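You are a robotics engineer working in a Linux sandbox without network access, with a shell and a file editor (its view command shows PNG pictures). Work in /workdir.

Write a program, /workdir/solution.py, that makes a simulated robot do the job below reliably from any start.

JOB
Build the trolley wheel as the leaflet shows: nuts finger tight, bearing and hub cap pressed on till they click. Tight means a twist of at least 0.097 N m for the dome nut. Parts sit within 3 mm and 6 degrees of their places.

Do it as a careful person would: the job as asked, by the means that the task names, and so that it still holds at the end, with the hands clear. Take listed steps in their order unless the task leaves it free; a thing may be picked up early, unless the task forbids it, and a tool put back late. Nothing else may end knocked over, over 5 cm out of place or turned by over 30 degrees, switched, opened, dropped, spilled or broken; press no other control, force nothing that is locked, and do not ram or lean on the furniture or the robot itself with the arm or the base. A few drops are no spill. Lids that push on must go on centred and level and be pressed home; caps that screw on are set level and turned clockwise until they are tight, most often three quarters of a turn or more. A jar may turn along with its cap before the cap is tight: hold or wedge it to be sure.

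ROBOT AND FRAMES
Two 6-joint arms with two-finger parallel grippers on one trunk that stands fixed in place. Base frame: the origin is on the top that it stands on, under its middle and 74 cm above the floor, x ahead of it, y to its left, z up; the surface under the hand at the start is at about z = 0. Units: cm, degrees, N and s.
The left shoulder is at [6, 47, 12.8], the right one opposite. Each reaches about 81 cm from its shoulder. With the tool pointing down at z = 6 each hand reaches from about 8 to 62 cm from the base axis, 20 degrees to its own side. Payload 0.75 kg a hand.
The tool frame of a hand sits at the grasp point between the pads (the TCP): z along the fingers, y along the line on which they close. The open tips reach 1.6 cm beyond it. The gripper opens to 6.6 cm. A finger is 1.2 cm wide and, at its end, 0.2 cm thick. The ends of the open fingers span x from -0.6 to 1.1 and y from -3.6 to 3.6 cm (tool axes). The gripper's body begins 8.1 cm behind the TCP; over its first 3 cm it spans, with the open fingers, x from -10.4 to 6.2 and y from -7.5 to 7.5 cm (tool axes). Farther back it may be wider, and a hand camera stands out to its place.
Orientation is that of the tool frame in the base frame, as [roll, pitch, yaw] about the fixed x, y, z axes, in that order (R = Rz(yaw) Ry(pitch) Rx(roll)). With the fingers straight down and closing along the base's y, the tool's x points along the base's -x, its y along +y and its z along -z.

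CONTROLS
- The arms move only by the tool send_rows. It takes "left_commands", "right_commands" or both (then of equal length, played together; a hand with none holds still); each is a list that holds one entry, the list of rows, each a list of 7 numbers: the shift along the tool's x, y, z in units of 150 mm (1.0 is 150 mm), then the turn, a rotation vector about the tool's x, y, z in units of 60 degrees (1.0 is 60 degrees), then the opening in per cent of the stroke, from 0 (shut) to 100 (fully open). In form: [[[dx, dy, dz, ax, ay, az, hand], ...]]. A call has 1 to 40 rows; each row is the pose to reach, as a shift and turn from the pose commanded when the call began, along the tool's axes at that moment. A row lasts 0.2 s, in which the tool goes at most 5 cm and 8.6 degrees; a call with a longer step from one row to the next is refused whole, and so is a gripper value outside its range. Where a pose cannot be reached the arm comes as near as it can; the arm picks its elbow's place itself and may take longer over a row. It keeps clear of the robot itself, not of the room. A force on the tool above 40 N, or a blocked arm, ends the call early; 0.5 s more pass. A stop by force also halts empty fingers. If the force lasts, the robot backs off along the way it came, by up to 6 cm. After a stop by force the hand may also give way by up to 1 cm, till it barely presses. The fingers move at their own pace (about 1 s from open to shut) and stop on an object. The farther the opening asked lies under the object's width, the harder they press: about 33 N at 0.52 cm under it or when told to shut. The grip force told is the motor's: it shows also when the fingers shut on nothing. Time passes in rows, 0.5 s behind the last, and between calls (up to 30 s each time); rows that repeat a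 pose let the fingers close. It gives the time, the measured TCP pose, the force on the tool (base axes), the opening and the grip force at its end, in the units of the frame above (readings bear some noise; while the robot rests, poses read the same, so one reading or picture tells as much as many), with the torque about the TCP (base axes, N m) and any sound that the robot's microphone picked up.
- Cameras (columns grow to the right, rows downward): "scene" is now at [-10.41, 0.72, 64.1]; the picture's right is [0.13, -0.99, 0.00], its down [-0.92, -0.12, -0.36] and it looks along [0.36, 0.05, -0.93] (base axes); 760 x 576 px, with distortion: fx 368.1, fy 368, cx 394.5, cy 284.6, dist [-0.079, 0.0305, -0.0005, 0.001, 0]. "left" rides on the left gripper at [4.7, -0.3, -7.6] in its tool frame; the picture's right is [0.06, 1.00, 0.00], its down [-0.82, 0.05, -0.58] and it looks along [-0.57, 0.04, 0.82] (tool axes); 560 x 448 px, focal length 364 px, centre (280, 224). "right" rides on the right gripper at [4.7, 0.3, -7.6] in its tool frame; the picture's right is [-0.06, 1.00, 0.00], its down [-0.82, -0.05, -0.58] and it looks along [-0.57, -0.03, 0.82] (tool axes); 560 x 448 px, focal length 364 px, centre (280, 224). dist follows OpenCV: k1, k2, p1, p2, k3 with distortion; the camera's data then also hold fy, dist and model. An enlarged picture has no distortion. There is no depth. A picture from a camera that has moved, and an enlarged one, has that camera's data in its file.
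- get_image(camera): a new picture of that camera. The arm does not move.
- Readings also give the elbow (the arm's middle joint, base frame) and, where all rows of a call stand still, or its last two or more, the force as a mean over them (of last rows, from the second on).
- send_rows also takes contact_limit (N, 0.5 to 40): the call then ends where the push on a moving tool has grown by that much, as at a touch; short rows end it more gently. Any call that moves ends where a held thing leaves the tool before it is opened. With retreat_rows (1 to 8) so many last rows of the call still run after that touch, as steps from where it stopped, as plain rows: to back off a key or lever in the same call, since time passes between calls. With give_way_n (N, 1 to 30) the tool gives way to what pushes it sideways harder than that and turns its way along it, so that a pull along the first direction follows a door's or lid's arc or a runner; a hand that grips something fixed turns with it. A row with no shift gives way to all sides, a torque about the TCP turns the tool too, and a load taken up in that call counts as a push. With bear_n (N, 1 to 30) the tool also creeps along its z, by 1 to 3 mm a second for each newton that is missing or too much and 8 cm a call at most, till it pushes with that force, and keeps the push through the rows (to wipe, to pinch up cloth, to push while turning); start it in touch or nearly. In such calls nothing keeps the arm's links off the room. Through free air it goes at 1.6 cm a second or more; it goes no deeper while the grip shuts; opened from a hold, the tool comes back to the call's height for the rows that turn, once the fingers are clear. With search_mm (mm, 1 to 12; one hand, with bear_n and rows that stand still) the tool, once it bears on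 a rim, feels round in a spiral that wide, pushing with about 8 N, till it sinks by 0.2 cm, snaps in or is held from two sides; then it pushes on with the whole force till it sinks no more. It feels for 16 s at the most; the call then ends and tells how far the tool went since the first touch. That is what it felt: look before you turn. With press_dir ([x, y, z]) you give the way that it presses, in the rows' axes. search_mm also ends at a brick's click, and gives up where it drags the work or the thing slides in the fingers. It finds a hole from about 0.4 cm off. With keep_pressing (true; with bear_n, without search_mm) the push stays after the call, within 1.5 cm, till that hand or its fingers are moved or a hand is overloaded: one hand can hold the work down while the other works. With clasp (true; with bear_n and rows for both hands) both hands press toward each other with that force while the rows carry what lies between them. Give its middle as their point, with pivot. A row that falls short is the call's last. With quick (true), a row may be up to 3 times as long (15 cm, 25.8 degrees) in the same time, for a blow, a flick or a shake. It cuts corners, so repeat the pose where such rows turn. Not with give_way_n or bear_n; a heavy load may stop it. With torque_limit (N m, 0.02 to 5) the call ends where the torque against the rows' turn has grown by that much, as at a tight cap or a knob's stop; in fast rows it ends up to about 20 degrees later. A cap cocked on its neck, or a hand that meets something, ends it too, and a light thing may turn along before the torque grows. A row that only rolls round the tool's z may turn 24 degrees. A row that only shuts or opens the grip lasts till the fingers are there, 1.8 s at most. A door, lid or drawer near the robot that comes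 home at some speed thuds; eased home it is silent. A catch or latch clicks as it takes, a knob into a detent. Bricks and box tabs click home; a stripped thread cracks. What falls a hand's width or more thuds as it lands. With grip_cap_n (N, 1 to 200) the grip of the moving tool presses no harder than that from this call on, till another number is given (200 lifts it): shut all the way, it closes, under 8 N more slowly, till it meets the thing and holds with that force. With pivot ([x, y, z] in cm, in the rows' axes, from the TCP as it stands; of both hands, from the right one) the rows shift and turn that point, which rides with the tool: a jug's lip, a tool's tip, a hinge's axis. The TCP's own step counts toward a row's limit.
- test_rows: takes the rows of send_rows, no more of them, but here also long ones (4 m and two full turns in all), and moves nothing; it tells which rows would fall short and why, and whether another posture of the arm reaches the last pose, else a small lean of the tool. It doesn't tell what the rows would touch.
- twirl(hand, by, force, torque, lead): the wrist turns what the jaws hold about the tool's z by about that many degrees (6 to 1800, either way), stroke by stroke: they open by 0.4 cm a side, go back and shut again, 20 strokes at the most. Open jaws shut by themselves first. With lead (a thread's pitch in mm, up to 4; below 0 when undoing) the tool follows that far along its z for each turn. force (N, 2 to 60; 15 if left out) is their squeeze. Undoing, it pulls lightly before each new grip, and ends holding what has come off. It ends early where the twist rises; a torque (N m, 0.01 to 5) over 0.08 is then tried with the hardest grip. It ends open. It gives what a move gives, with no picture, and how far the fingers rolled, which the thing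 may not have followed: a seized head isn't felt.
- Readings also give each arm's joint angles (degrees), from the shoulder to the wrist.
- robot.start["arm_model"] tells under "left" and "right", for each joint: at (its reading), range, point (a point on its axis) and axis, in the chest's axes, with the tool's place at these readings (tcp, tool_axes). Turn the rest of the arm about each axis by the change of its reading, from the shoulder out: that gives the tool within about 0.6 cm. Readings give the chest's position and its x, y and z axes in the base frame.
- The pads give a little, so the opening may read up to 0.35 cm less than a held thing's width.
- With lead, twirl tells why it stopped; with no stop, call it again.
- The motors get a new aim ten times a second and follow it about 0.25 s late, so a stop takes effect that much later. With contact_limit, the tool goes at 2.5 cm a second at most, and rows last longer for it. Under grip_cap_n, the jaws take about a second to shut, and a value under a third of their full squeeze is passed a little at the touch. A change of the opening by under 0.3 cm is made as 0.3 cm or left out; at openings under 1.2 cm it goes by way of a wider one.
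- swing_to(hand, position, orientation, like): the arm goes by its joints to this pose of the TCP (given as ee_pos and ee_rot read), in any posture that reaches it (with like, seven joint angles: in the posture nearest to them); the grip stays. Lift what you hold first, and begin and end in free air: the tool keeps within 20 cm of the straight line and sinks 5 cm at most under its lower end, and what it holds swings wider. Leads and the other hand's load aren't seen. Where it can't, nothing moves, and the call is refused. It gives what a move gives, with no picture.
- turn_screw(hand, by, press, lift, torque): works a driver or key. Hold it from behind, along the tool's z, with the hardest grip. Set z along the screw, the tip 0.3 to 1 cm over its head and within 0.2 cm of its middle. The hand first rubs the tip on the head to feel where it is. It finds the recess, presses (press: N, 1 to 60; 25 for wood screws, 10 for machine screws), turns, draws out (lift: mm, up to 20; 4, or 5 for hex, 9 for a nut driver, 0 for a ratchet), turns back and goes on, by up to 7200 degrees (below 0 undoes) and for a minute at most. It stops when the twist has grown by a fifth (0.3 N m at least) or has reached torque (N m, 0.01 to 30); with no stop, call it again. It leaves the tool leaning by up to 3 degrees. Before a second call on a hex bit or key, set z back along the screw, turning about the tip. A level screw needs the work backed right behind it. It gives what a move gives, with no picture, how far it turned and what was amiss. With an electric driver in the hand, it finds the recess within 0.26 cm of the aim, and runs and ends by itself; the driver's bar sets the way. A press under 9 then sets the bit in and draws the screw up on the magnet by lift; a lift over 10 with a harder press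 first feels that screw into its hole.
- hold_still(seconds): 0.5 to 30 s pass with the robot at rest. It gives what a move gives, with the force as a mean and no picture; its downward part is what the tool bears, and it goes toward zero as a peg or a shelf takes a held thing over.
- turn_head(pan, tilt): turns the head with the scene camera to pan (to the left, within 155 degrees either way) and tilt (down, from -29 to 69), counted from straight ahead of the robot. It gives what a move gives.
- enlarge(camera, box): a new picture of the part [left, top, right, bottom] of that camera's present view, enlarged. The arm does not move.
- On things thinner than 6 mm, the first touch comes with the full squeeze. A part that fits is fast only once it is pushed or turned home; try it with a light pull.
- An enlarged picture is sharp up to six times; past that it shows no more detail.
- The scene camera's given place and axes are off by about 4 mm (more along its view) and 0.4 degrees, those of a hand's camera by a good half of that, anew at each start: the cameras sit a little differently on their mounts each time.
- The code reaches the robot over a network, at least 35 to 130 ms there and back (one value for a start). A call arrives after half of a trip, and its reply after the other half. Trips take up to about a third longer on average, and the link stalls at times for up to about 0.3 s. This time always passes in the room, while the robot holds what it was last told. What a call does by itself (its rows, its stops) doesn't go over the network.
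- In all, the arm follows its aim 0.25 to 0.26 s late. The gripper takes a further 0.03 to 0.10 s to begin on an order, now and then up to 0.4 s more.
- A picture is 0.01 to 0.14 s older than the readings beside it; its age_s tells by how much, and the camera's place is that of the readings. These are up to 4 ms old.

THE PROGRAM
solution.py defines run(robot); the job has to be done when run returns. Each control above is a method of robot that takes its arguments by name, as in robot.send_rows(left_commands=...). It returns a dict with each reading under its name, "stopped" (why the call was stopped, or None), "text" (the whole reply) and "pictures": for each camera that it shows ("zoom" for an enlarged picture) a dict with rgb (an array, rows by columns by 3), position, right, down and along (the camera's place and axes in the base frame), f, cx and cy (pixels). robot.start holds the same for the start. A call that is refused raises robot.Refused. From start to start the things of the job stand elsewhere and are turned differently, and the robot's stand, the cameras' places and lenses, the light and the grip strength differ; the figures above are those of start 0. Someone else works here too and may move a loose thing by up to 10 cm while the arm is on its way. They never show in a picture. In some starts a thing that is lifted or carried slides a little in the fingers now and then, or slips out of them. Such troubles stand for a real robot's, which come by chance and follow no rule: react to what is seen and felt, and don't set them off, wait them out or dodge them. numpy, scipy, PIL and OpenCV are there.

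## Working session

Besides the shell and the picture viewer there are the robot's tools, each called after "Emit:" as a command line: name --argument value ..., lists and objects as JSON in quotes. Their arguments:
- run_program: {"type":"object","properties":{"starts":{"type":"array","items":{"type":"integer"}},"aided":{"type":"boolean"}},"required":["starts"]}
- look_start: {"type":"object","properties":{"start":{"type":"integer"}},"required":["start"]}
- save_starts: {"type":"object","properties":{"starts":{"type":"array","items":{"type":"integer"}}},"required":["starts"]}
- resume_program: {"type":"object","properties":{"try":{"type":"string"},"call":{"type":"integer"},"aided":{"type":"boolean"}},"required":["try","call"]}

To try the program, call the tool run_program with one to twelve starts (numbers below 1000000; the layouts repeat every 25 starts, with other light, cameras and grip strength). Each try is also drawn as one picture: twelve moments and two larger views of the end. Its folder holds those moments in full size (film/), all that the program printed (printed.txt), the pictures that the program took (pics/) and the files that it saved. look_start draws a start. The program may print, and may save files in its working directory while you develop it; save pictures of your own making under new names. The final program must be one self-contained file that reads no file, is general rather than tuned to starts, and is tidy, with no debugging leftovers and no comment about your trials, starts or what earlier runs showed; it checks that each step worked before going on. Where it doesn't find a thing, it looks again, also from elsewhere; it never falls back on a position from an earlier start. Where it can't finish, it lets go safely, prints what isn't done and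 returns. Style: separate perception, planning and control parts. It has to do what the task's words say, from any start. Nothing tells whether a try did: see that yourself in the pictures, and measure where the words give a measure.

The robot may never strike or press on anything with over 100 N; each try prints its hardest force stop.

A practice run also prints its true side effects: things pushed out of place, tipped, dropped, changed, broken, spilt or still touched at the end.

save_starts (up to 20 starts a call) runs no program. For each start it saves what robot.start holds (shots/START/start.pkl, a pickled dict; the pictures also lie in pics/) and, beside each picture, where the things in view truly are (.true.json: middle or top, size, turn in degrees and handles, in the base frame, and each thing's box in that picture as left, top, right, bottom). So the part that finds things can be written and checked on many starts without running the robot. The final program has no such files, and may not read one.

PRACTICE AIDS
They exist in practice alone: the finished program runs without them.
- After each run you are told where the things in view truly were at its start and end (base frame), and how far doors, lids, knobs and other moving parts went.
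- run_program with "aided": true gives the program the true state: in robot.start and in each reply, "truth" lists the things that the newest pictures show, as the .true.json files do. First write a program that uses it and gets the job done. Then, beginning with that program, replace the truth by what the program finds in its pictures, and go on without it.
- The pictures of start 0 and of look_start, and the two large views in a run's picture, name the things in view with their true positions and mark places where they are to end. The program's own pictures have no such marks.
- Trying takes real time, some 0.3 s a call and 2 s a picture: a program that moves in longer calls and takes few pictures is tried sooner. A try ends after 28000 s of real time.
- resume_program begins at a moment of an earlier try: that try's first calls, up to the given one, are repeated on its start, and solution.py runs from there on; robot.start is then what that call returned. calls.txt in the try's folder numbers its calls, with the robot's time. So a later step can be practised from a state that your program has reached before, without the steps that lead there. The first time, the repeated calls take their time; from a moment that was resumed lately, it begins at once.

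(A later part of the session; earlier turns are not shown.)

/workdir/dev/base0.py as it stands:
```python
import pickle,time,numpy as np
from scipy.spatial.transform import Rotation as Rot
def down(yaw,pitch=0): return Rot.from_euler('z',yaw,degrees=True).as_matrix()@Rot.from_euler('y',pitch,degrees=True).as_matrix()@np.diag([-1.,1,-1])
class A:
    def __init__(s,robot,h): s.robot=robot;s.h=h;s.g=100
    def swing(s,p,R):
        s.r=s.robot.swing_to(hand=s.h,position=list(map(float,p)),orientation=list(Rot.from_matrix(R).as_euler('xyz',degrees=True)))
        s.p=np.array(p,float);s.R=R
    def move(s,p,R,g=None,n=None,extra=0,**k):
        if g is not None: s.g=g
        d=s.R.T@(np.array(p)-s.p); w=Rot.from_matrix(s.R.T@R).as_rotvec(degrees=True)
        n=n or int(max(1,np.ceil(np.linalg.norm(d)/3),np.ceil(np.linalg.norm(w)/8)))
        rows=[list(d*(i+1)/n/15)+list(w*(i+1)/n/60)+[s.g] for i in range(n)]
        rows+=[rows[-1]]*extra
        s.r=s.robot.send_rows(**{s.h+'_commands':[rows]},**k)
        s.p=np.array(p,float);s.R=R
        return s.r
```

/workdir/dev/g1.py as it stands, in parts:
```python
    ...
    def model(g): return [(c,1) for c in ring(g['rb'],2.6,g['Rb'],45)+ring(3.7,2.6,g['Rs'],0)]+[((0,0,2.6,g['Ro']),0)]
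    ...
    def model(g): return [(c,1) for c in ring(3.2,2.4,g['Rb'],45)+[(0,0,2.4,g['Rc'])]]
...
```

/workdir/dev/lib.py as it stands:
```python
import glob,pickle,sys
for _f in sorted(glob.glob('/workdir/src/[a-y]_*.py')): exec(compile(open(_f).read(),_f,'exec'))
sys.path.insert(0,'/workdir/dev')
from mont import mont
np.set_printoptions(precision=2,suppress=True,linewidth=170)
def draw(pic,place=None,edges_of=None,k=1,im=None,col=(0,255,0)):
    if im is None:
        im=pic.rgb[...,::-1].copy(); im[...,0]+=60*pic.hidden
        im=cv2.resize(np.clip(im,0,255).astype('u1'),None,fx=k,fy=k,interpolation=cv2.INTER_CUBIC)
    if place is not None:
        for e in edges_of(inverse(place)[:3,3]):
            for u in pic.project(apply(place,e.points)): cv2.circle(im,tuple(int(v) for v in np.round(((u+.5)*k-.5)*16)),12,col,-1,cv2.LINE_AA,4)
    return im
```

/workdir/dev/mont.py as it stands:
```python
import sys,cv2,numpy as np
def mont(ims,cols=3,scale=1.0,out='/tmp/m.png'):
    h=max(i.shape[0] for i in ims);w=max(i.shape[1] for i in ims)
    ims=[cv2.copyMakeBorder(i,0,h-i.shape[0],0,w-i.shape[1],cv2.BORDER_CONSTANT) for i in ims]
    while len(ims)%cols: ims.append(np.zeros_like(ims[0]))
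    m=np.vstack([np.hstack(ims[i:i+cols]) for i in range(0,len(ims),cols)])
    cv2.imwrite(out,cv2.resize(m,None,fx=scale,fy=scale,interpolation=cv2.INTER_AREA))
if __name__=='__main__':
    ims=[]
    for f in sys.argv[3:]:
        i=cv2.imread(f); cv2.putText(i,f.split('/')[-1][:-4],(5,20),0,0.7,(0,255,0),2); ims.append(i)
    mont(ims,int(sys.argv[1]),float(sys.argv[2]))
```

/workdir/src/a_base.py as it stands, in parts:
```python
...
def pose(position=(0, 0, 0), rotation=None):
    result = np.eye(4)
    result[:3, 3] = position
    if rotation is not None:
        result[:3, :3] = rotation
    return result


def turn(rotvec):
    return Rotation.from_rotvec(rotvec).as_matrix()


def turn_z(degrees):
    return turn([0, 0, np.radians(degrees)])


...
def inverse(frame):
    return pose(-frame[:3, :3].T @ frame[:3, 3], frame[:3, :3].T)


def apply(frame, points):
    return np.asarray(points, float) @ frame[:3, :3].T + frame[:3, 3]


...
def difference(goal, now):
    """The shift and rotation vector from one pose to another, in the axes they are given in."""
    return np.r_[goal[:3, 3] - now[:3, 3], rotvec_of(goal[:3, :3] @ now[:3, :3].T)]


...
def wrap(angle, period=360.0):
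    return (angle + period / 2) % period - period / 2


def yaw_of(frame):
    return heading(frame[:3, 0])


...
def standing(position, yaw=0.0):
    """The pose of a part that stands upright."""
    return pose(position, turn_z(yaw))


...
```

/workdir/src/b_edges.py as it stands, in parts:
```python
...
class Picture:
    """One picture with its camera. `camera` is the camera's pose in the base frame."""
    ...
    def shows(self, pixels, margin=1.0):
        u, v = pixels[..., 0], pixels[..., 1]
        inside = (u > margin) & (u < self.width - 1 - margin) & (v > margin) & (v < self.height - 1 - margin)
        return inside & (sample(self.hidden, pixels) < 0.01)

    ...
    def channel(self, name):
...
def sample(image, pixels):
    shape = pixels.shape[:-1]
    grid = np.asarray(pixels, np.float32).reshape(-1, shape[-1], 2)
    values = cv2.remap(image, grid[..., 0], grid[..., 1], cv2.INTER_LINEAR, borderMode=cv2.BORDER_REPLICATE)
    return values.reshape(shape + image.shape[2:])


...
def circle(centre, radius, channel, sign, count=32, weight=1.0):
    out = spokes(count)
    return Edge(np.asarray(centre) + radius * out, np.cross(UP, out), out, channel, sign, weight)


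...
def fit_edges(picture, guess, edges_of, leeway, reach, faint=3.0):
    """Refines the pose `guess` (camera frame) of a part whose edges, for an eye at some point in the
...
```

Emit:
run_program --starts '[2,1]' --aided true

```text
start 2: the program ran to its end; ended at 99 s after 111 calls; force stops 0; side effects: none; picture: runs/005_start2/film.png
truly, at the start (base frame, cm): studded rim half middle [19.0, -0.1, 3.0], turned -24.0 degrees; trolley tyre middle [22.9, 27.3, 2.5], turned -119.0 degrees; outer rim half middle [25.8, -22.7, 2.0], turned -44.0 degrees; spacer tube middle [34.9, -36.5, 3.4], turned -58.0 degrees; dome nut middle [6.6, -20.7, 0.9], turned -61.0 degrees; dome nut middle [0.1, -19.3, 0.9], turned -58.0 degrees; dome nut middle [7.4, -15.0, 0.9], turned -110.0 degrees; dome nut middle [2.5, -32.2, 0.9], turned -90.0 degrees; wheel bearing middle [2.4, -9.7, 0.4], turned -87.0 degrees; hub cap middle [13.1, -28.6, 0.7], turned -87.0 degrees; peg block middle [34.9, -36.5, 1.2], turned -58.0 degrees
truly, at the end (base frame, cm): studded rim half middle [19.0, -0.1, 3.0], turned -24.0 degrees; trolley tyre middle [22.9, 27.3, 2.5], turned -119.0 degrees; outer rim half middle [25.8, -22.7, 2.0], turned -44.0 degrees; dome nut middle [6.6, -20.7, 0.9], turned -61.0 degrees; dome nut middle [0.1, -19.3, 0.9], turned -58.0 degrees; dome nut middle [7.4, -15.0, 0.9], turned -110.0 degrees; dome nut middle [2.5, -32.2, 0.9], turned -90.0 degrees; wheel bearing middle [2.4, -9.7, 0.4], turned -87.0 degrees; hub cap middle [13.1, -28.6, 0.7], turned -87.0 degrees; peg block middle [34.9, -36.5, 1.2], turned -58.0 degrees; leaflet middle [51.9, 7.3, 13.3], turned -87.0 degrees

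start 1: the program ran to its end; ended at 100 s after 111 calls; force stops 0; side effects: none; picture: runs/005_start1/film.png
truly, at the start (base frame, cm): studded rim half middle [14.8, 3.1, 3.0], turned 141.0 degrees; trolley tyre middle [8.6, -23.6, 2.5], turned 92.0 degrees; outer rim half middle [3.9, 21.3, 2.0], turned 127.0 degrees; spacer tube middle [17.8, 37.0, 3.4], turned 102.0 degrees; dome nut middle [27.5, 14.3, 0.9], turned 126.0 degrees; dome nut middle [24.8, 20.5, 0.9], turned 67.0 degrees; dome nut middle [20.8, 24.5, 0.9], turned 123.0 degrees; dome nut middle [31.7, 24.9, 0.9], turned 113.0 degrees; wheel bearing middle [16.9, 14.7, 0.4], turned 89.0 degrees; hub cap middle [23.9, 29.2, 0.7], turned 86.0 degrees; peg block middle [17.8, 37.0, 1.2], turned 102.0 degrees
truly, at the end (base frame, cm): studded rim half middle [14.8, 3.1, 3.0], turned 141.0 degrees; trolley tyre middle [8.6, -23.6, 2.5], turned 92.0 degrees; outer rim half middle [3.9, 21.3, 2.0], turned 127.0 degrees; dome nut middle [27.5, 14.3, 0.9], turned 126.0 degrees; dome nut middle [24.8, 20.5, 0.9], turned 67.0 degrees; dome nut middle [20.8, 24.5, 0.9], turned 123.0 degrees; dome nut middle [31.7, 24.9, 0.9], turned 113.0 degrees; wheel bearing middle [16.9, 14.7, 0.4], turned 89.0 degrees; hub cap middle [23.9, 29.2, 0.7], turned 86.0 degrees; peg block middle [17.8, 37.0, 1.2], turned 102.0 degrees; leaflet middle [-21.1, -8.7, 13.3], turned 95.0 degrees
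```

```bash
cd /workdir; cat > src/d_find.py <<'EOF'
# ======================================================================================
# Perception: finding parts
# ======================================================================================
def plane_grid(centre, height, half, step):
    ticks = np.arange(-round(half / step), round(half / step) + 1) * step
    x, y = np.meshgrid(ticks + centre[0], ticks + centre[1])
    return np.stack([x, y, np.full_like(x, height)], -1)


def top_view(picture, image, grid):
    """`image` as it lies on a plane grid, and where the picture shows that plane."""
    pixels = picture.pixels(grid)
    return sample(image, pixels), picture.shows(pixels)


def best_match(view, seen, template, least_seen=0.4):
    """Slides a template (NaN: any value) over the seen part of a view.
    Gives the best correlation and its row and column in the view."""
    used = np.isfinite(template).astype(np.float32)
    pattern = np.nan_to_num(template).astype(np.float32)
    seen = seen.astype(np.float32)
    view = (view - view.mean()).astype(np.float32) * seen

    def slide(image, kernel):
        return cv2.filter2D(image, -1, kernel, borderType=cv2.BORDER_CONSTANT)

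    count = np.maximum(slide(seen, used), 1)
    view_sum, pattern_sum = slide(view, used), slide(seen, pattern)
    view_spread = np.maximum(slide(view * view, used) - view_sum ** 2 / count, 0) + 4 * count
    pattern_spread = np.maximum(slide(seen, pattern * pattern) - pattern_sum ** 2 / count, 0) + 1e-3 * count
    score = (slide(view, pattern) - view_sum * pattern_sum / count) / np.sqrt(view_spread * pattern_spread)
    score *= (count / used.sum()) ** 0.25 * (count > least_seen * used.sum())
    spot = np.unravel_index(score.argmax(), score.shape)
    return float(score[spot]), spot


def discs(half, step, rings):
    """A template painted with (centre, radius, value) discs, later ones on top."""
    grid = plane_grid((0, 0), 0, half, step)
    template = np.full(grid.shape[:2], np.nan, np.float32)
    for centre, radius, value in rings:
        template[np.hypot(grid[..., 0] - centre[0], grid[..., 1] - centre[1]) < radius] = value
    return template


def rim_guesses(picture, near, level, spread, small_holes, lifts):
    """Upright poses at which the hole pattern of a rim half, standing at height `level`, fits."""
    step, guesses = 0.15, []
    for lift in lifts:
        grid = plane_grid(near, level + lift + RIM_FACE, spread + 5, step)
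        view, seen = top_view(picture, picture.channel("red"), grid)
        for yaw in np.arange(0, 90, 7.5):
            rings = [((0, 0), 4.6, 1.0), ((0, 0), 1.9, np.nan)]
            rings += [(turn_z(yaw) @ place, 0.85, 0.0) for place in HOLE_PLACES]
            rings += [(turn_z(yaw) @ place, *((0.44, 0.0) if small_holes else (0.9, np.nan))) for place in STUD_PLACES]
            score, spot = best_match(view, seen, discs(4.6, step, rings))
            guesses.append((score, standing(grid[spot] - RIM_FACE * UP, yaw)))
    return [guess for _, guess in sorted(guesses, key=lambda pair: -pair[0])]


def best_fit(picture, guesses, edges_of, leeway, reach, good=0.8):
    best = None
    for guess in guesses:
        fit = fit_edges(picture, inverse(picture.camera) @ guess, edges_of, leeway, reach)
        if best is None or fit.count > best.count:
            best = fit
        if best.share > good:
            break
    return best


EOF
cat > dev/e1.py <<'EOF'
from lib import *
import time
def tool(r,h): return pose(r[h+'_ee_pos'],Rotation.from_euler('xyz',r[h+'_ee_rot'],degrees=True).as_matrix())
for d in sys.argv[1:]:
    log,st=pickle.load(open(f'runs/{d}/log.pkl','rb')); ims=[]
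    for e in log:
        r,h=e['r'],e['h']; E=tool(r,h); C=pose(e['p'],e['R']); df=difference(E,C); Rt=log[1]['R']
        s=f"{e['tag']:9s} err {df[:3]@Rt} {np.degrees(df[3:])@Rt} q {np.array(r[h+'_joint angles'])[[0,1,3,5]]}"
        if e['pic'] is not None:
            name='outer rim half' if e['tag']=='outer' else 'studded rim half'
            t=[t for t in st['truth'] if t['name']==name][0]
            p=Picture(e['pic']); ed=outer_edges if name[0]=='o' else studded_edges
            g=rim_guesses(p,t['centre'],0,3,name[0]=='o',(-1,0,1))
            f=best_fit(p,g[:4],ed,(1,1,2,6,6,6),0.4); O=f.pose
            s+=f" | {(O[:3,3]-[*t['centre'][:2],0])@Rt} {np.degrees(O[:3,2]@Rt)[:2]} {wrap(yaw_of(O)-t['yaw'],90):.1f} sh {f.share:.2f}"
            ims.append(draw(p,f.place,ed))
        print(s)
    mont(ims[:2]+ims[-7:],3,1)
EOF
time python3 dev/e1.py 005_start2
```

```text
swing     err [ 0.12 -0.21  0.61] [-0.1   1.1   0.41] q [ 74.2  28.   52.7 100.4]
down      err [-0.06 -0.1   1.02] [-0.1   1.6   0.21] q [74.4 27.9 72.8 81. ] | [ 1.   -0.25 -0.01] [-1.38 -2.02] -0.6 sh 0.92
hold      err [ 0.01 -0.09  1.21] [-0.1   1.7   0.21] q [74.4 27.9 73.1 80.7]
hold      err [ 0.01 -0.09  1.21] [-0.1   1.7   0.21] q [74.4 27.9 73.2 80.7]
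hold      err [ 0.01 -0.09  1.21] [-0.1   1.7   0.21] q [74.4 27.9 73.2 80.7]
hold      err [ 0.01 -0.09  1.21] [-0.1   1.7   0.21] q [74.4 27.9 73.2 80.7]
hold      err [ 0.01 -0.09  1.21] [-0.1   1.7   0.21] q [74.4 27.9 73.2 80.7] | [ 0.98 -0.25 -0.08] [-1.35 -1.99] -0.6 sh 0.90
ax0 0.5   err [-0.06 -0.12  1.92] [-0.1   2.5   0.21] q [74.4 27.9 74.5 80.1] | [ 0.96 -0.31 -0.1 ] [-1.41 -1.99] -0.7 sh 0.91
ax0 1.0   err [-0.05 -0.13  1.99] [-0.1   2.7   0.21] q [74.4 27.1 76.1 79.5] | [ 0.98 -0.26 -0.08] [-1.4  -1.95] -0.7 sh 0.89
ax0 0.7   err [ 0.26 -0.09  1.95] [-0.1   2.6   0.21] q [74.4 27.  76.2 79.5] | [ 0.97 -0.27 -0.05] [-1.4  -1.93] -0.7 sh 0.90
ax0 0.4   err [ 0.27 -0.05  1.53] [-0.1   2.    0.21] q [74.4 27.  75.4 79.7] | [ 0.98 -0.3  -0.05] [-1.44 -1.93] -0.7 sh 0.89
ax0 0.0   err [ 0.25 -0.06  0.85] [-0.1   1.2   0.21] q [74.4 27.  74.  80.2] | [ 0.97 -0.25 -0.06] [-1.41 -2.  ] -0.6 sh 0.93
ax0 -0.5  err [ 0.21 -0.05  0.59] [-0.1   0.8   0.21] q [74.4 27.7 72.3 80.9] | [ 0.98 -0.24 -0.09] [-1.39 -2.03] -0.6 sh 0.93
ax0 -1.0  err [ 0.21 -0.02  0.57] [-0.1   0.9   0.11] q [74.4 28.8 70.5 81.6] | [ 0.98 -0.26 -0.11] [-1.32 -2.06] -0.6 sh 0.94
ax0 -0.7  err [-0.02 -0.03  0.73] [-0.1   1.    0.11] q [74.4 28.8 70.8 81.5] | [ 0.98 -0.24 -0.08] [-1.34 -2.12] -0.6 sh 0.95
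ax0 -0.4  err [-0.04 -0.03  1.16] [-0.1   1.6   0.11] q [74.4 28.8 71.7 81.2] | [ 1.   -0.26 -0.07] [-1.5  -1.98] -0.6 sh 0.90
ax0 0     err [-0.02 -0.04  1.89] [-0.1   2.4   0.11] q [74.4 28.8 73.1 80.6] | [ 0.97 -0.26 -0.09] [-1.36 -2.06] -0.7 sh 0.93
hold      err [-0.02 -0.04  1.9 ] [-0.1   2.4   0.11] q [74.4 28.8 73.1 80.6]
hold      err [-0.02 -0.04  1.9 ] [-0.1   2.4   0.11] q [74.4 28.8 73.1 80.6]
ax1 0.5   err [ 0.06 -0.14  1.95] [ 0.    2.5  -0.09] q [74.9 28.8 73.3 80.5] | [ 0.98 -0.31 -0.09] [-1.39 -1.94] -0.6 sh 0.91
ax1 1.0   err [ 0.07 -0.15  1.97] [ 0.    2.5  -0.09] q [75.5 28.7 73.3 80.5] | [ 0.99 -0.29 -0.05] [-1.42 -1.92] -0.6 sh 0.92
ax1 0.7   err [0.11 0.16 2.04] [ 0.    2.6  -0.09] q [75.5 28.8 73.4 80.5] | [ 0.98 -0.33 -0.05] [-1.41 -1.93] -0.7 sh 0.92
ax1 0.4   err [0.12 0.21 2.03] [-0.    2.6   0.01] q [75.2 28.8 73.4 80.5] | [ 0.98 -0.31 -0.04] [-1.43 -1.81] -0.7 sh 0.92
ax1 0.0   err [0.12 0.22 2.04] [-0.1   2.6  -0.09] q [74.7 28.8 73.4 80.5] | [ 0.96 -0.29 -0.08] [-1.35 -1.98] -0.6 sh 0.91
ax1 -0.5  err [0.1  0.19 2.04] [-0.1   2.6   0.01] q [74.1 28.8 73.4 80.5] | [ 0.93 -0.28 -0.08] [-1.34 -2.14] -0.6 sh 0.91
ax1 -1.0  err [0.1  0.19 2.05] [-0.1   2.6   0.01] q [73.5 28.8 73.4 80.5] | [ 0.92 -0.27 -0.1 ] [-1.31 -2.13] -0.6 sh 0.88
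ax1 -0.7  err [ 0.1  -0.11  2.05] [-0.1   2.6   0.01] q [73.5 28.8 73.4 80.5] | [ 0.92 -0.27 -0.1 ] [-1.3  -2.14] -0.6 sh 0.88
ax1 -0.4  err [ 0.15 -0.14  2.11] [-0.1   2.7  -0.09] q [73.8 28.8 73.5 80.5] | [ 0.94 -0.26 -0.11] [-1.38 -2.02] -0.7 sh 0.87
ax1 0     err [ 0.16 -0.14  2.09] [-0.1   2.7  -0.09] q [74.3 28.7 73.5 80.5] | [ 0.94 -0.3  -0.1 ] [-1.36 -2.01] -0.7 sh 0.92
hold      err [ 0.16 -0.14  2.09] [-0.1   2.7  -0.09] q [74.3 28.7 73.5 80.5]
hold      err [ 0.16 -0.14  2.09] [-0.1   2.7  -0.09] q [74.3 28.7 73.5 80.5]
ax2 0.5   err [ 0.12 -0.06  1.79] [-0.1   2.4  -0.09] q [74.4 28.7 73.9 79.8] | [ 0.95 -0.3  -0.08] [-1.34 -2.02] -0.7 sh 0.92
ax2 1.0   err [ 0.14 -0.03  1.65] [-0.1   2.2  -0.09] q [74.4 28.7 74.7 78.9] | [ 0.94 -0.34 -0.09] [-1.38 -1.94] -0.7 sh 0.90
ax2 0.7   err [ 0.14 -0.03  1.95] [-0.1   2.2  -0.09] q [74.4 28.7 74.7 78.9] | [ 0.94 -0.34 -0.09] [-1.38 -1.96] -0.7 sh 0.89
ax2 0.4   err [ 0.3  -0.04  2.27] [-0.1   2.7  -0.09] q [74.4 28.7 74.7 79.4] | [ 0.96 -0.32 -0.08] [-1.34 -2.08] -0.7 sh 0.90
ax2 0.0   err [ 0.39 -0.06  2.56] [-0.1   3.1  -0.09] q [74.4 28.7 74.5 79.9] | [ 0.92 -0.31 -0.09] [-1.45 -1.87] -0.7 sh 0.88
ax2 -0.5  err [ 0.34 -0.04  2.62] [-0.1   3.2  -0.09] q [74.4 28.7 73.6 80.8] | [ 0.97 -0.29 -0.07] [-1.4  -2.05] -0.7 sh 0.89
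ax2 -1.0  err [ 0.36 -0.04  2.56] [-0.1   3.2  -0.09] q [74.4 28.4 73.1 81.7] | [ 0.96 -0.29 -0.08] [-1.42 -1.96] -0.6 sh 0.89
ax2 -0.7  err [ 0.36 -0.04  2.26] [-0.1   3.2  -0.09] q [74.4 28.4 73.1 81.7] | [ 0.96 -0.29 -0.08] [-1.41 -1.98] -0.6 sh 0.88
ax2 -0.4  err [ 0.16 -0.04  1.97] [-0.1   2.7  -0.09] q [74.4 28.4 73.1 81.2] | [ 0.96 -0.27 -0.1 ] [-1.38 -2.03] -0.6 sh 0.91
ax2 0     err [ 0.05 -0.03  1.75] [-0.1   2.2  -0.09] q [74.4 28.4 73.4 80.5] | [ 0.96 -0.28 -0.1 ] [-1.37 -2.  ] -0.6 sh 0.90
hold      err [ 0.05 -0.03  1.75] [-0.1   2.2  -0.09] q [74.4 28.4 73.4 80.5]
hold      err [ 0.06 -0.02  1.75] [-0.1   2.2  -0.09] q [74.4 28.4 73.4 80.5]
rot 3 0   err [ 0.33 -0.05  0.6 ] [ 0.    0.9  -0.09] q [74.4 28.6 70.9 84.4] | [ 0.98 -0.23 -0.1 ] [-1.43 -2.02] -0.5 sh 0.91
rot 0 0   err [ 0.1  -0.06  1.81] [ 0.    2.5  -0.09] q [74.4 28.6 73.2 80.8] | [ 0.95 -0.3  -0.08] [-1.4 -2. ] -0.6 sh 0.92
rot -3 0  err [ 0.1  -0.07  2.07] [ 0.    2.8  -0.09] q [74.4 26.8 76.7 76.3] | [ 0.96 -0.33 -0.06] [-1.32 -2.  ] -0.7 sh 0.91
rot 0 0   err [ 0.36 -0.09  0.95] [ 0.    1.1  -0.09] q [74.4 26.7 74.6 79.9] | [ 1.02 -0.26 -0.09] [-1.43 -1.96] -0.6 sh 0.94
rot 0 3   err [ 0.17 -0.16  0.58] [-0.3   0.8   0.01] q [75.5 26.7 74.  80.3] | [ 1.01 -0.27 -0.03] [-1.4  -1.86] -0.7 sh 0.93
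rot 0 0   err [0.17 0.06 0.61] [ 0.1   0.9  -0.09] q [74.6 26.7 73.9 80.3] | [ 1.   -0.25 -0.08] [-1.37 -1.98] -0.6 sh 0.92
rot 0 -3  err [0.16 0.15 0.58] [ 0.4  0.8 -0.2] q [73.6 26.8 73.9 80.3] | [ 0.96 -0.24 -0.1 ] [-1.29 -2.13] -0.5 sh 0.92
rot 0 0   err [ 0.16 -0.13  0.56] [-0.2   1.   -0.09] q [74.3 26.8 73.7 80.5] | [ 0.98 -0.26 -0.09] [-1.34 -1.98] -0.6 sh 0.93
yaw -45   err [ 0.08 -0.11  0.64] [-0.07  0.78 -0.2 ] q [74.3 26.9 73.7 80.3] | [ 1.05 -0.21 -0.07] [-1.33 -1.85] -0.6 sh 0.93
yaw -90   err [ 0.02 -0.1   0.64] [ 0.    0.7  -0.39] q [74.4 26.9 73.7 80.1] | [ 1.1  -0.1  -0.08] [-1.68 -1.89] -0.6 sh 0.95
yaw -45   err [ 0.18 -0.12  0.67] [0.07 1.06 0.2 ] q [74.4 26.9 73.8 80.5] | [ 1.07 -0.18 -0.08] [-1.38 -1.87] -0.5 sh 0.95
yaw 0     err [ 0.11 -0.15  0.68] [0.1  0.9  0.51] q [74.4 26.9 73.8 80.2] | [ 0.99 -0.27 -0.05] [-1.29 -1.88] -0.6 sh 0.91
yaw 45    err [ 0.12 -0.08  0.82] [-0.    0.85  0.31] q [74.4 26.9 74.  79.9] | [ 0.89 -0.24 -0.07] [-1.35 -2.2 ] -0.6 sh 0.92
yaw 0     err [ 0.25 -0.08  0.79] [ 0.1   1.2  -0.29] q [74.4 26.9 74.  80.3] | [ 1.   -0.25 -0.07] [-1.36 -2.03] -0.6 sh 0.93
outer     err [-0.26 -0.11  0.75] [-0.6   1.37 -0.17] q [ 50.8  -5.1 110.6  76.1] | [ 0.7   0.48 -0.03] [-0.88 -2.63] -1.3 sh 1.00
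outer     err [ 0.05  0.01 -0.08] [-0.08  0.18 -0.17] q [ 50.8  -2.2 119.9  62.5] | [0.68 0.14 0.  ] [-0.81 -2.51] -1.7 sh 0.98
outer     err [ 0.08 -0.    0.18] [0.04 0.22 0.43] q [ 50.8  -2.  120.2  62. ] | [0.63 0.13 0.01] [-1.09 -2.12] -1.8 sh 0.98
outer     err [0.1  0.06 0.29] [-0.05  0.41 -0.47] q [ 50.9  -1.8 120.3  62. ] | [ 0.74  0.26 -0.01] [-0.78 -2.64] -1.8 sh 0.97
real	0m15.302s
user	0m15.311s
sys	0m0.140s
```

View /tmp/m.png

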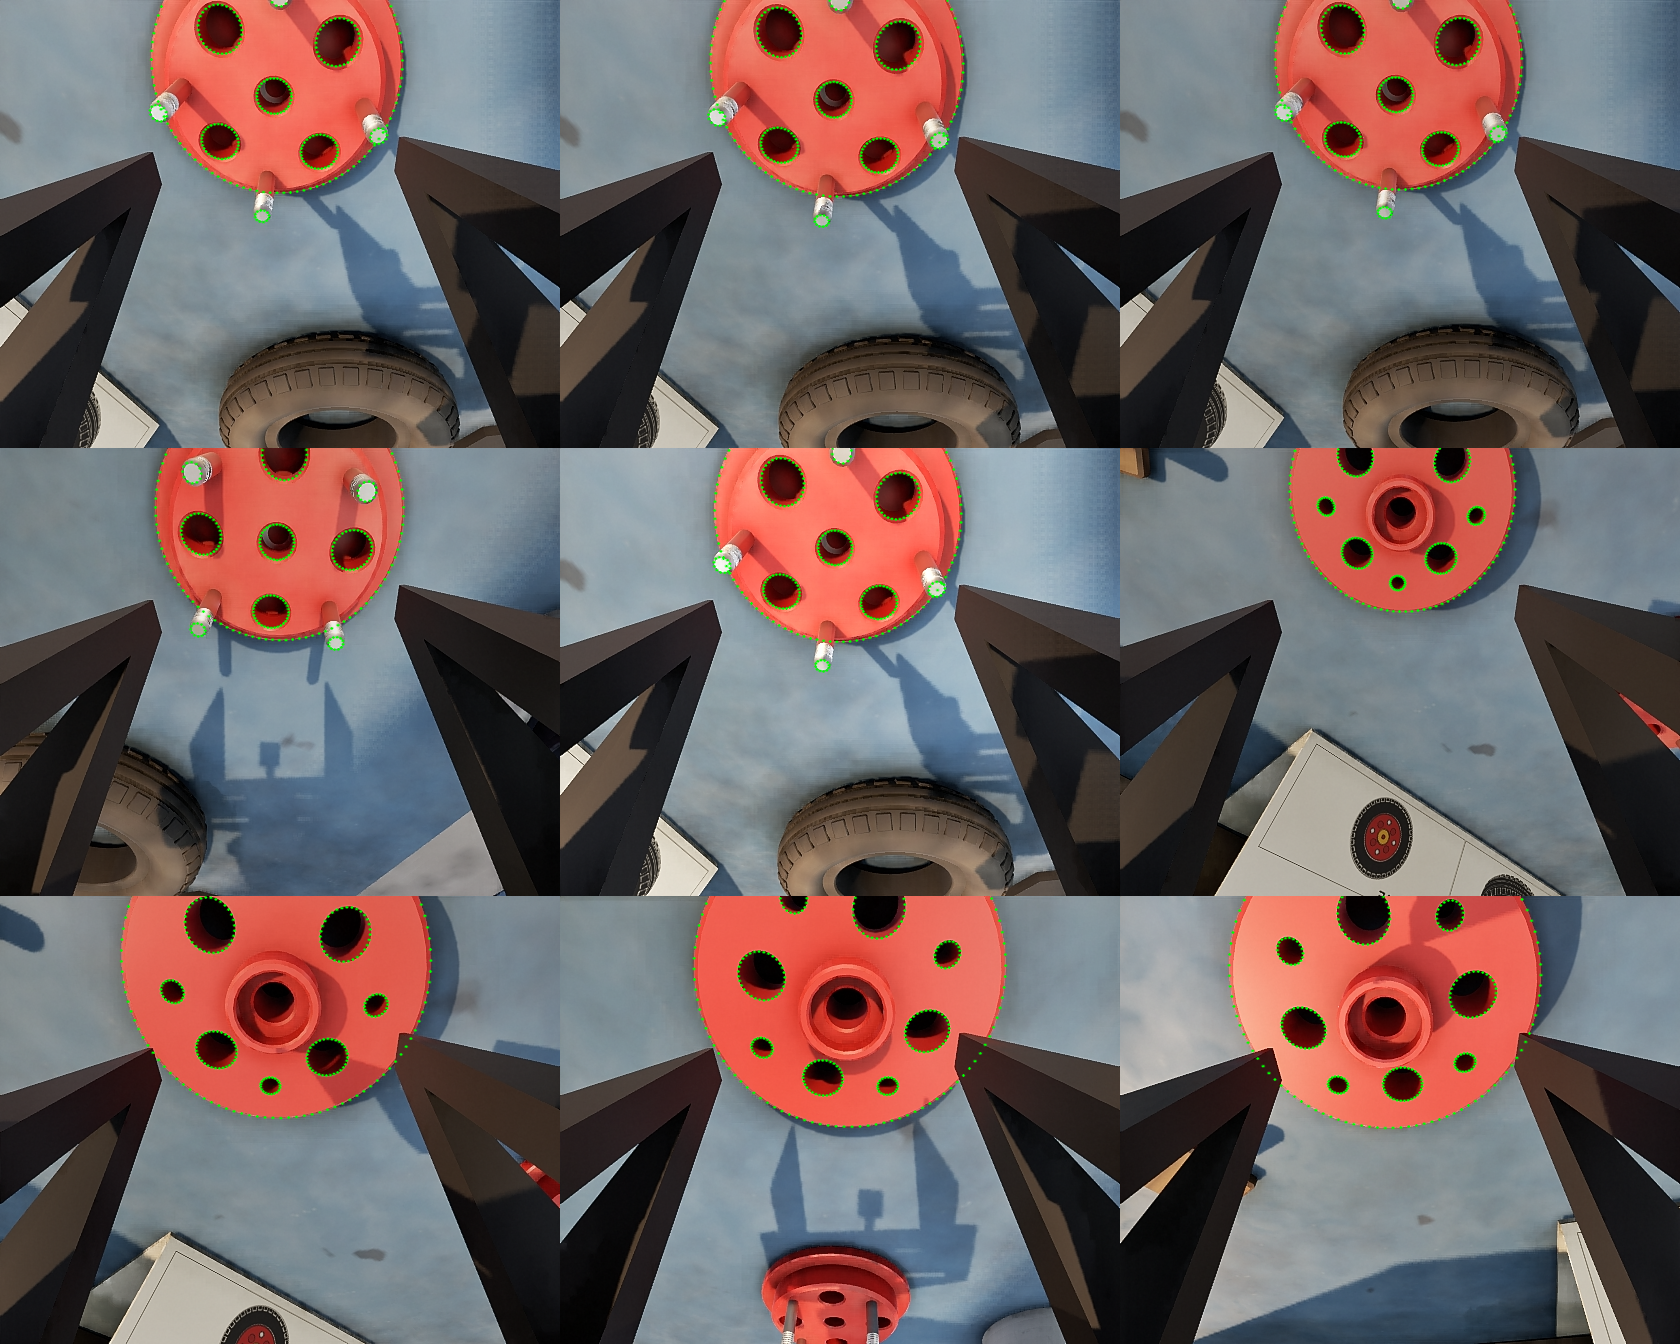

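```bash
cd /workdir; cat > src/f_kin.py <<'EOF'
# ======================================================================================
# Control: an arm's kinematics
# ======================================================================================
class Chain:
    """The six joints of an arm. Angles are in radians."""

    def __init__(self, model, chest):
        self.used = [k for k, axis in enumerate(model["axis"]) if np.linalg.norm(axis) > 0.5]
        self.zero = np.radians(model["at"])[self.used]
        self.low, self.high = np.radians(model["range"])[self.used].T
        self.points = apply(chest, np.array(model["point"])[self.used])
        axes = np.array(model["axis"])[self.used] @ chest[:3, :3].T
        self.axes = axes / np.linalg.norm(axes, axis=1, keepdims=True)
        u, _, v = np.linalg.svd(np.transpose(model["tool_axes"]))
        self.tool = chest @ pose(model["tcp"], u @ v)

    def frames(self, angles):
        """The tool's pose, and the joints' points and axes."""
        moved, points, axes = np.eye(4), [], []
        for point, axis, rotation in zip(self.points, self.axes, turn(self.axes * (angles - self.zero)[:, None])):
            points.append(moved[:3, :3] @ point + moved[:3, 3])
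            axes.append(moved[:3, :3] @ axis)
            moved = moved @ pose(point - rotation @ point, rotation)
        return moved @ self.tool, np.array(points), np.array(axes)

    def forward(self, angles):
        return self.frames(angles)[0]

    def jacobian(self, angles):
        tool, points, axes = self.frames(angles)
        return np.c_[np.cross(axes, tool[:3, 3] - points), axes].T

    def solve(self, goal, angles):
        """The angles near the given ones that put the tool at `goal`; None if there are none."""
        scale = np.array([1, 1, 1, 20, 20, 20])
        for _ in range(60):
            miss = difference(goal, self.forward(angles)) * scale
            if np.abs(miss).max() < 1e-3:
                return angles
            slope = self.jacobian(angles) * scale[:, None]
            step = np.linalg.solve(slope.T @ slope + 0.05 * np.eye(6), slope.T @ miss)
            angles = angles + step / max(1.0, np.abs(step).max() / 0.4)
        return None


EOF
cat > dev/e2.py <<'EOF'
from lib import *
def tool(r,h): return pose(r[h+'_ee_pos'],Rotation.from_euler('xyz',r[h+'_ee_rot'],degrees=True).as_matrix())
import matplotlib; matplotlib.use('Agg'); import matplotlib.pyplot as plt
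fig,ax=plt.subplots(6,2,figsize=(16,12))
for j,d in enumerate(sys.argv[1:]):
    log,st=pickle.load(open(f'runs/{d}/log.pkl','rb')); h=log[0]['h']
    ch=Chain(st['arm_model'][h],pose(st['chest position'],np.transpose(st['chest axes'])))
    Q=[];E=[];D=[]
    for e in log:
        r=e['r']; q=np.radians(r[h+'_joint angles'])[ch.used]; qm=ch.solve(tool(r,h),q); qc=ch.solve(pose(e['p'],e['R']),q)
        Q.append(np.degrees(qm));E.append(np.degrees(qc-qm));D.append(np.degrees(qm-q))
    Q,E=np.array(Q),np.array(E); print(np.abs(D).max(0))
    dq=np.diff(Q,axis=0,prepend=Q[:1])
    for k in range(6):
        ax[k,j].plot(E[:,k],'k-',lw=.5); ax[k,j].scatter(range(len(E)),E[:,k],c=np.where(dq[:,k]>.08,'r',np.where(dq[:,k]<-.08,'b','y'))); ax[k,j].grid()
plt.tight_layout();plt.savefig('/tmp/m.png',dpi=80)
EOF
python3 dev/e2.py 005_start2 005_start1
```

```text
Traceback (most recent call last):
  File "/workdir/dev/e2.py", line 3, in <module>
    import matplotlib; matplotlib.use('Agg'); import matplotlib.pyplot as plt
    ^^^^^^^^^^^^^^^^^
ModuleNotFoundError: No module named 'matplotlib'
```

View /tmp/m.png

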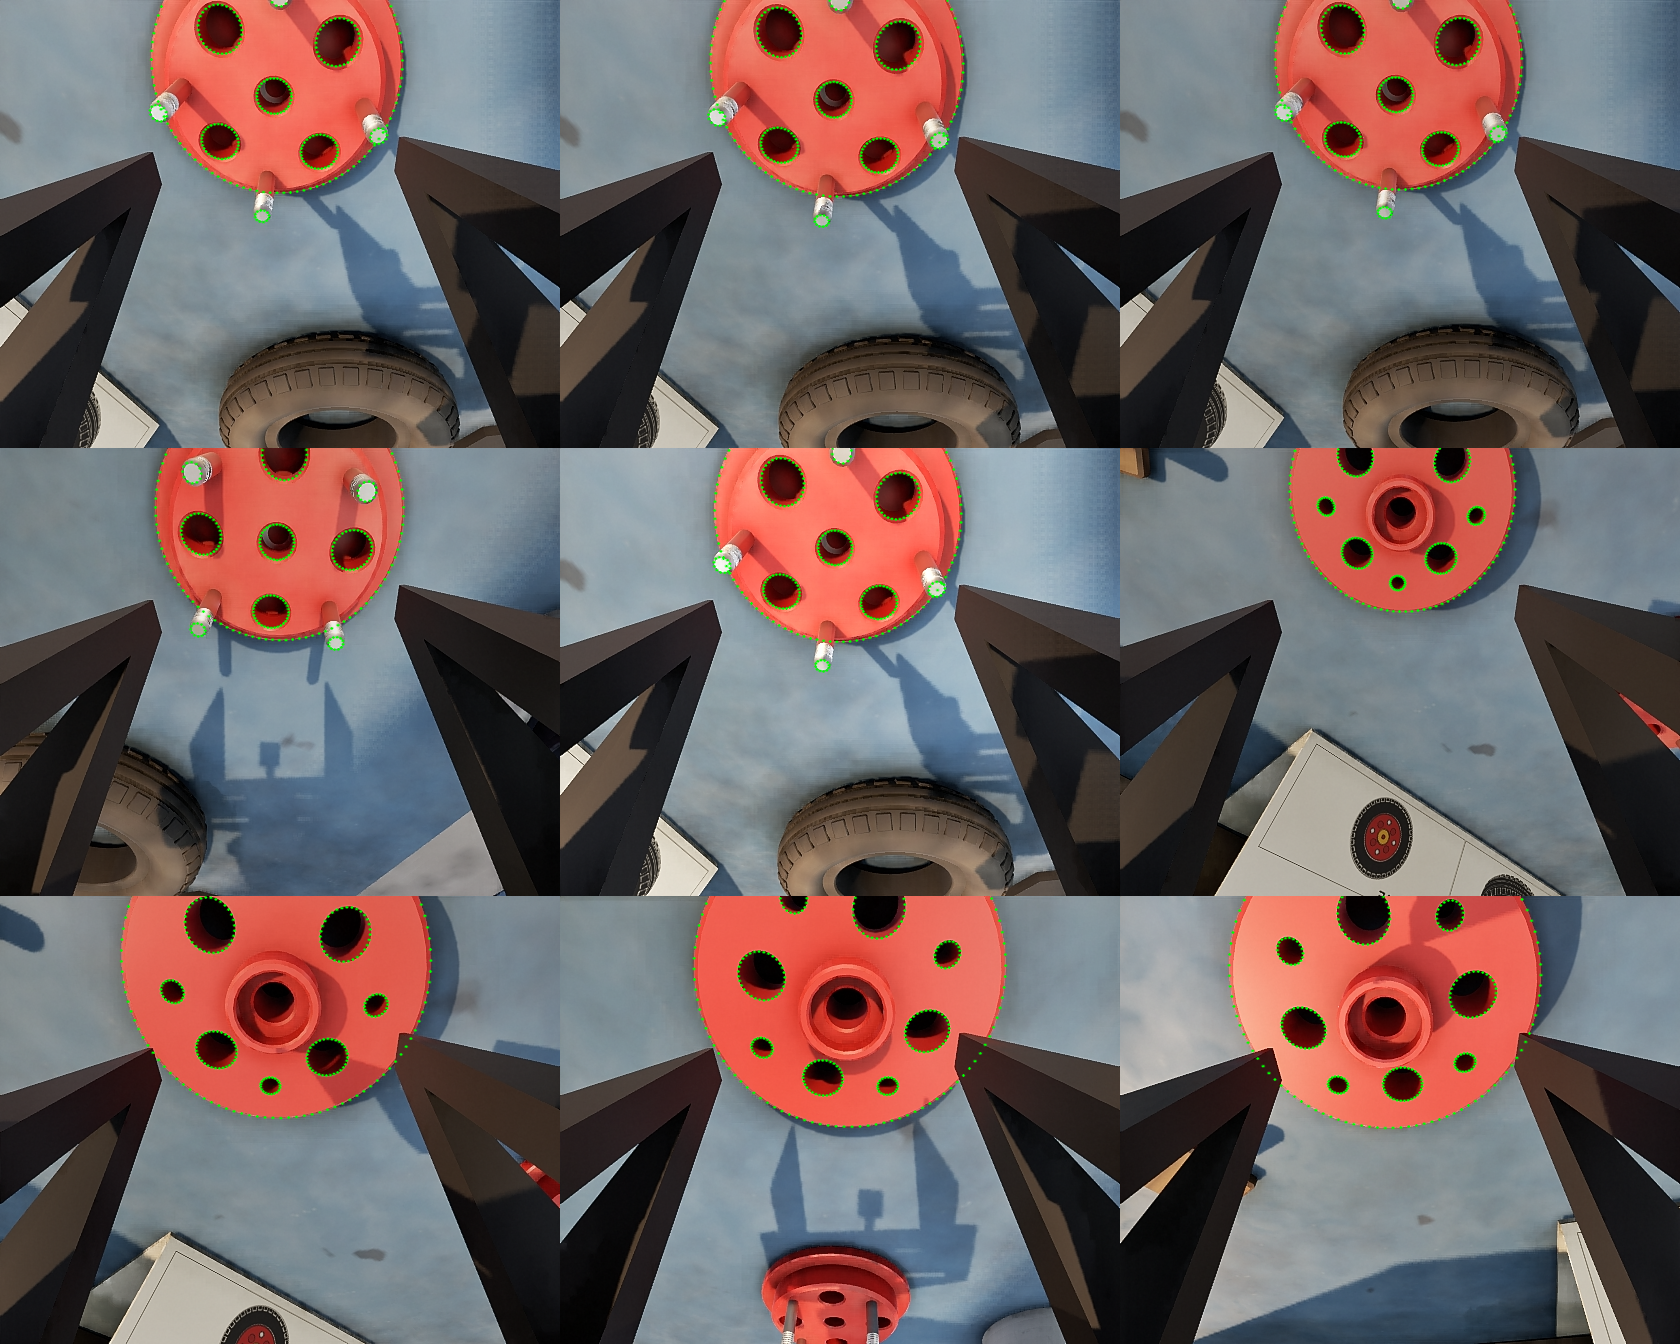

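```bash
cd /workdir; cat >> dev/lib.py <<'EOF'
def toolpose(r,h): return pose(r[h+'_ee_pos'],Rotation.from_euler('xyz',r[h+'_ee_rot'],degrees=True).as_matrix())
def plot(x,y,c=None,title='',W=560,H=150,line=True):
    x,y=np.asarray(x,float),np.asarray(y,float); im=np.full((H,W,3),255,'u1'); lo,hi=y.min(),y.max()+1e-6
    px=45+(x-x.min())/(np.ptp(x)+1e-9)*(W-55); py=H-10-(y-lo)/(hi-lo)*(H-22)
    for v in np.linspace(lo,hi,4):
        yy=int(H-10-(v-lo)/(hi-lo)*(H-22)); cv2.line(im,(45,yy),(W,yy),(220,220,220)); cv2.putText(im,f'{v:.2f}',(0,yy+4),0,.4,(0,0,0))
    if line: cv2.polylines(im,[np.c_[px,py].astype('i4')],False,(150,150,150))
    for i in range(len(x)): cv2.circle(im,(int(px[i]),int(py[i])),3,(0,0,0) if c is None else c[i],-1)
    cv2.putText(im,title+f' [{x.min():.1f}..{x.max():.1f}]',(60,10),0,.4,(0,100,0)); return im
EOF
cat > dev/e2.py <<'EOF'
from lib import *
ims=[]
for j,d in enumerate(sys.argv[1:]):
    log,st=pickle.load(open(f'runs/{d}/log.pkl','rb')); h=log[0]['h']
    ch=Chain(st['arm_model'][h],pose(st['chest position'],np.transpose(st['chest axes'])))
    Q=[];E=[];D=[]
    for e in log:
        r=e['r']; q=np.radians(r[h+'_joint angles'])[ch.used]; qm=ch.solve(toolpose(r,h),q); qc=ch.solve(pose(e['p'],e['R']),q)
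        Q.append(np.degrees(qm));E.append(np.degrees(qc-qm));D.append(np.degrees(qm-q))
    Q,E=np.array(Q),np.array(E); print(np.abs(D).max(0))
    dq=np.diff(Q,axis=0,prepend=Q[:1])
    ims.append(np.vstack([plot(range(len(E)),E[:,k],[(0,0,255) if v>.08 else (255,0,0) if v<-.08 else (0,200,200) for v in dq[:,k]],f'j{k}') for k in range(6)]))
mont(ims,2)
EOF
python3 dev/e2.py 005_start2 005_start1
```

```text
[0.08 0.1  0.16 0.08 0.12 0.11]
[0.09 0.11 0.14 0.1  0.13 0.11]
```

View /tmp/m.png

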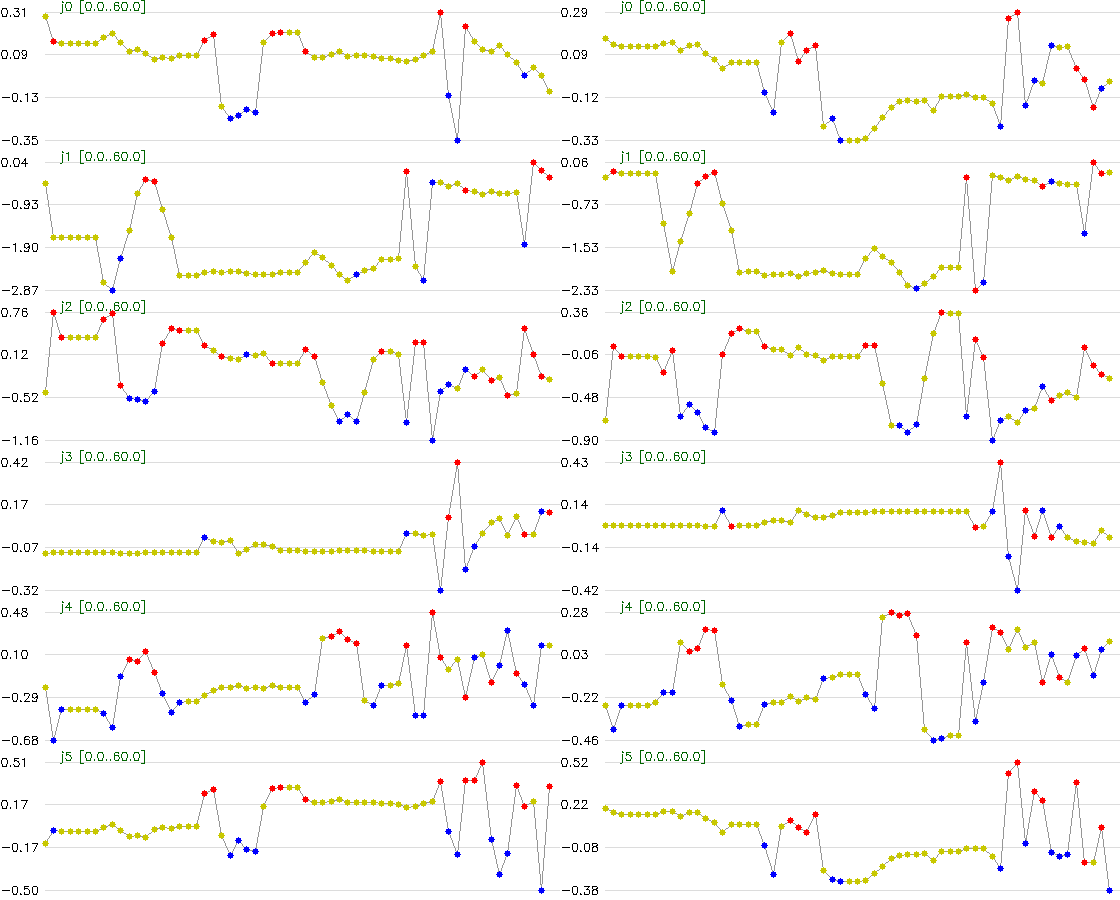

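```bash
cd /workdir; cat src/a_base.py src/f_kin.py dev/base0.py > solution.py; cat >> solution.py <<'EOF'
def run(robot):
    st=robot.start; h='right'; log=[]
    ch=Chain(st['arm_model'][h],pose(st['chest position'],np.transpose(st['chest axes'])))
    a=A(robot,h); a.swing([17,-2,22],down(76)); a.move([17,-2,13],down(76))
    q=ch.solve(pose(a.p,a.R),np.radians(a.r[h+'_joint angles'])[ch.used])
    for k,amp,step in ((0,.7,.05),(1,3.6,.12),(2,2.0,.08),(3,1.0,.08),(4,1.2,.08)):
        n=int(amp/step)
        for s in [-step]*n+[step]*n+[-step]*(n//2 if k!=1 else 0):
            q=q.copy(); q[k]+=np.radians(s); T=ch.forward(q)
            a.move(T[:3,3],T[:3,:3]); log.append((k,q,a.r))
    pickle.dump((log,st),open('log.pkl','wb'))
EOF
cat > dev/e3.py <<'EOF'
from lib import *
log,st=pickle.load(open(f'runs/{sys.argv[1]}/log.pkl','rb')); h='right'
ch=Chain(st['arm_model'][h],pose(st['chest position'],np.transpose(st['chest axes'])))
ims=[]
for k in range(5):
    L=[(np.degrees(q[k]),np.degrees(ch.solve(toolpose(r,h),q)[k])) for j,q,r in log if j==k]; L=np.array(L)
    ims.append(plot(L[:,0],L[:,1],title=f'j{k} meas vs cmd',H=330,W=460))
mont(ims,3)
EOF
```

```text
(no output)
```

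Emit:
run_program --starts '[2]'

```text
start 2: the program ran to its end; ended at 175 s after 223 calls; force stops 0; side effects: none; picture: runs/006_start2/film.png
truly, at the start (base frame, cm): studded rim half middle [19.0, -0.1, 3.0], turned -24.0 degrees; trolley tyre middle [22.9, 27.3, 2.5], turned -119.0 degrees; outer rim half middle [25.8, -22.7, 2.0], turned -44.0 degrees; spacer tube middle [34.9, -36.5, 3.4], turned -58.0 degrees; dome nut middle [6.6, -20.7, 0.9], turned -61.0 degrees; dome nut middle [0.1, -19.3, 0.9], turned -58.0 degrees; dome nut middle [7.4, -15.0, 0.9], turned -110.0 degrees; dome nut middle [2.5, -32.2, 0.9], turned -90.0 degrees; wheel bearing middle [2.4, -9.7, 0.4], turned -87.0 degrees; hub cap middle [13.1, -28.6, 0.7], turned -87.0 degrees; peg block middle [34.9, -36.5, 1.2], turned -58.0 degrees
truly, at the end (base frame, cm): studded rim half middle [19.0, -0.1, 3.0], turned -24.0 degrees; trolley tyre middle [22.9, 27.3, 2.5], turned -119.0 degrees; outer rim half middle [25.8, -22.7, 2.0], turned -44.0 degrees; dome nut middle [6.6, -20.7, 0.9], turned -61.0 degrees; dome nut middle [0.1, -19.3, 0.9], turned -58.0 degrees; dome nut middle [7.4, -15.0, 0.9], turned -110.0 degrees; dome nut middle [2.5, -32.2, 0.9], turned -90.0 degrees; wheel bearing middle [2.4, -9.7, 0.4], turned -87.0 degrees; hub cap middle [13.1, -28.6, 0.7], turned -87.0 degrees; leaflet middle [51.9, 7.3, 13.3], turned -87.0 degrees; peg block middle [34.9, -36.5, 1.2], turned -58.0 degrees
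```

```bash
cd /workdir; python3 dev/e3.py $(ls runs | tail -1)
```

```text
(no output)
```

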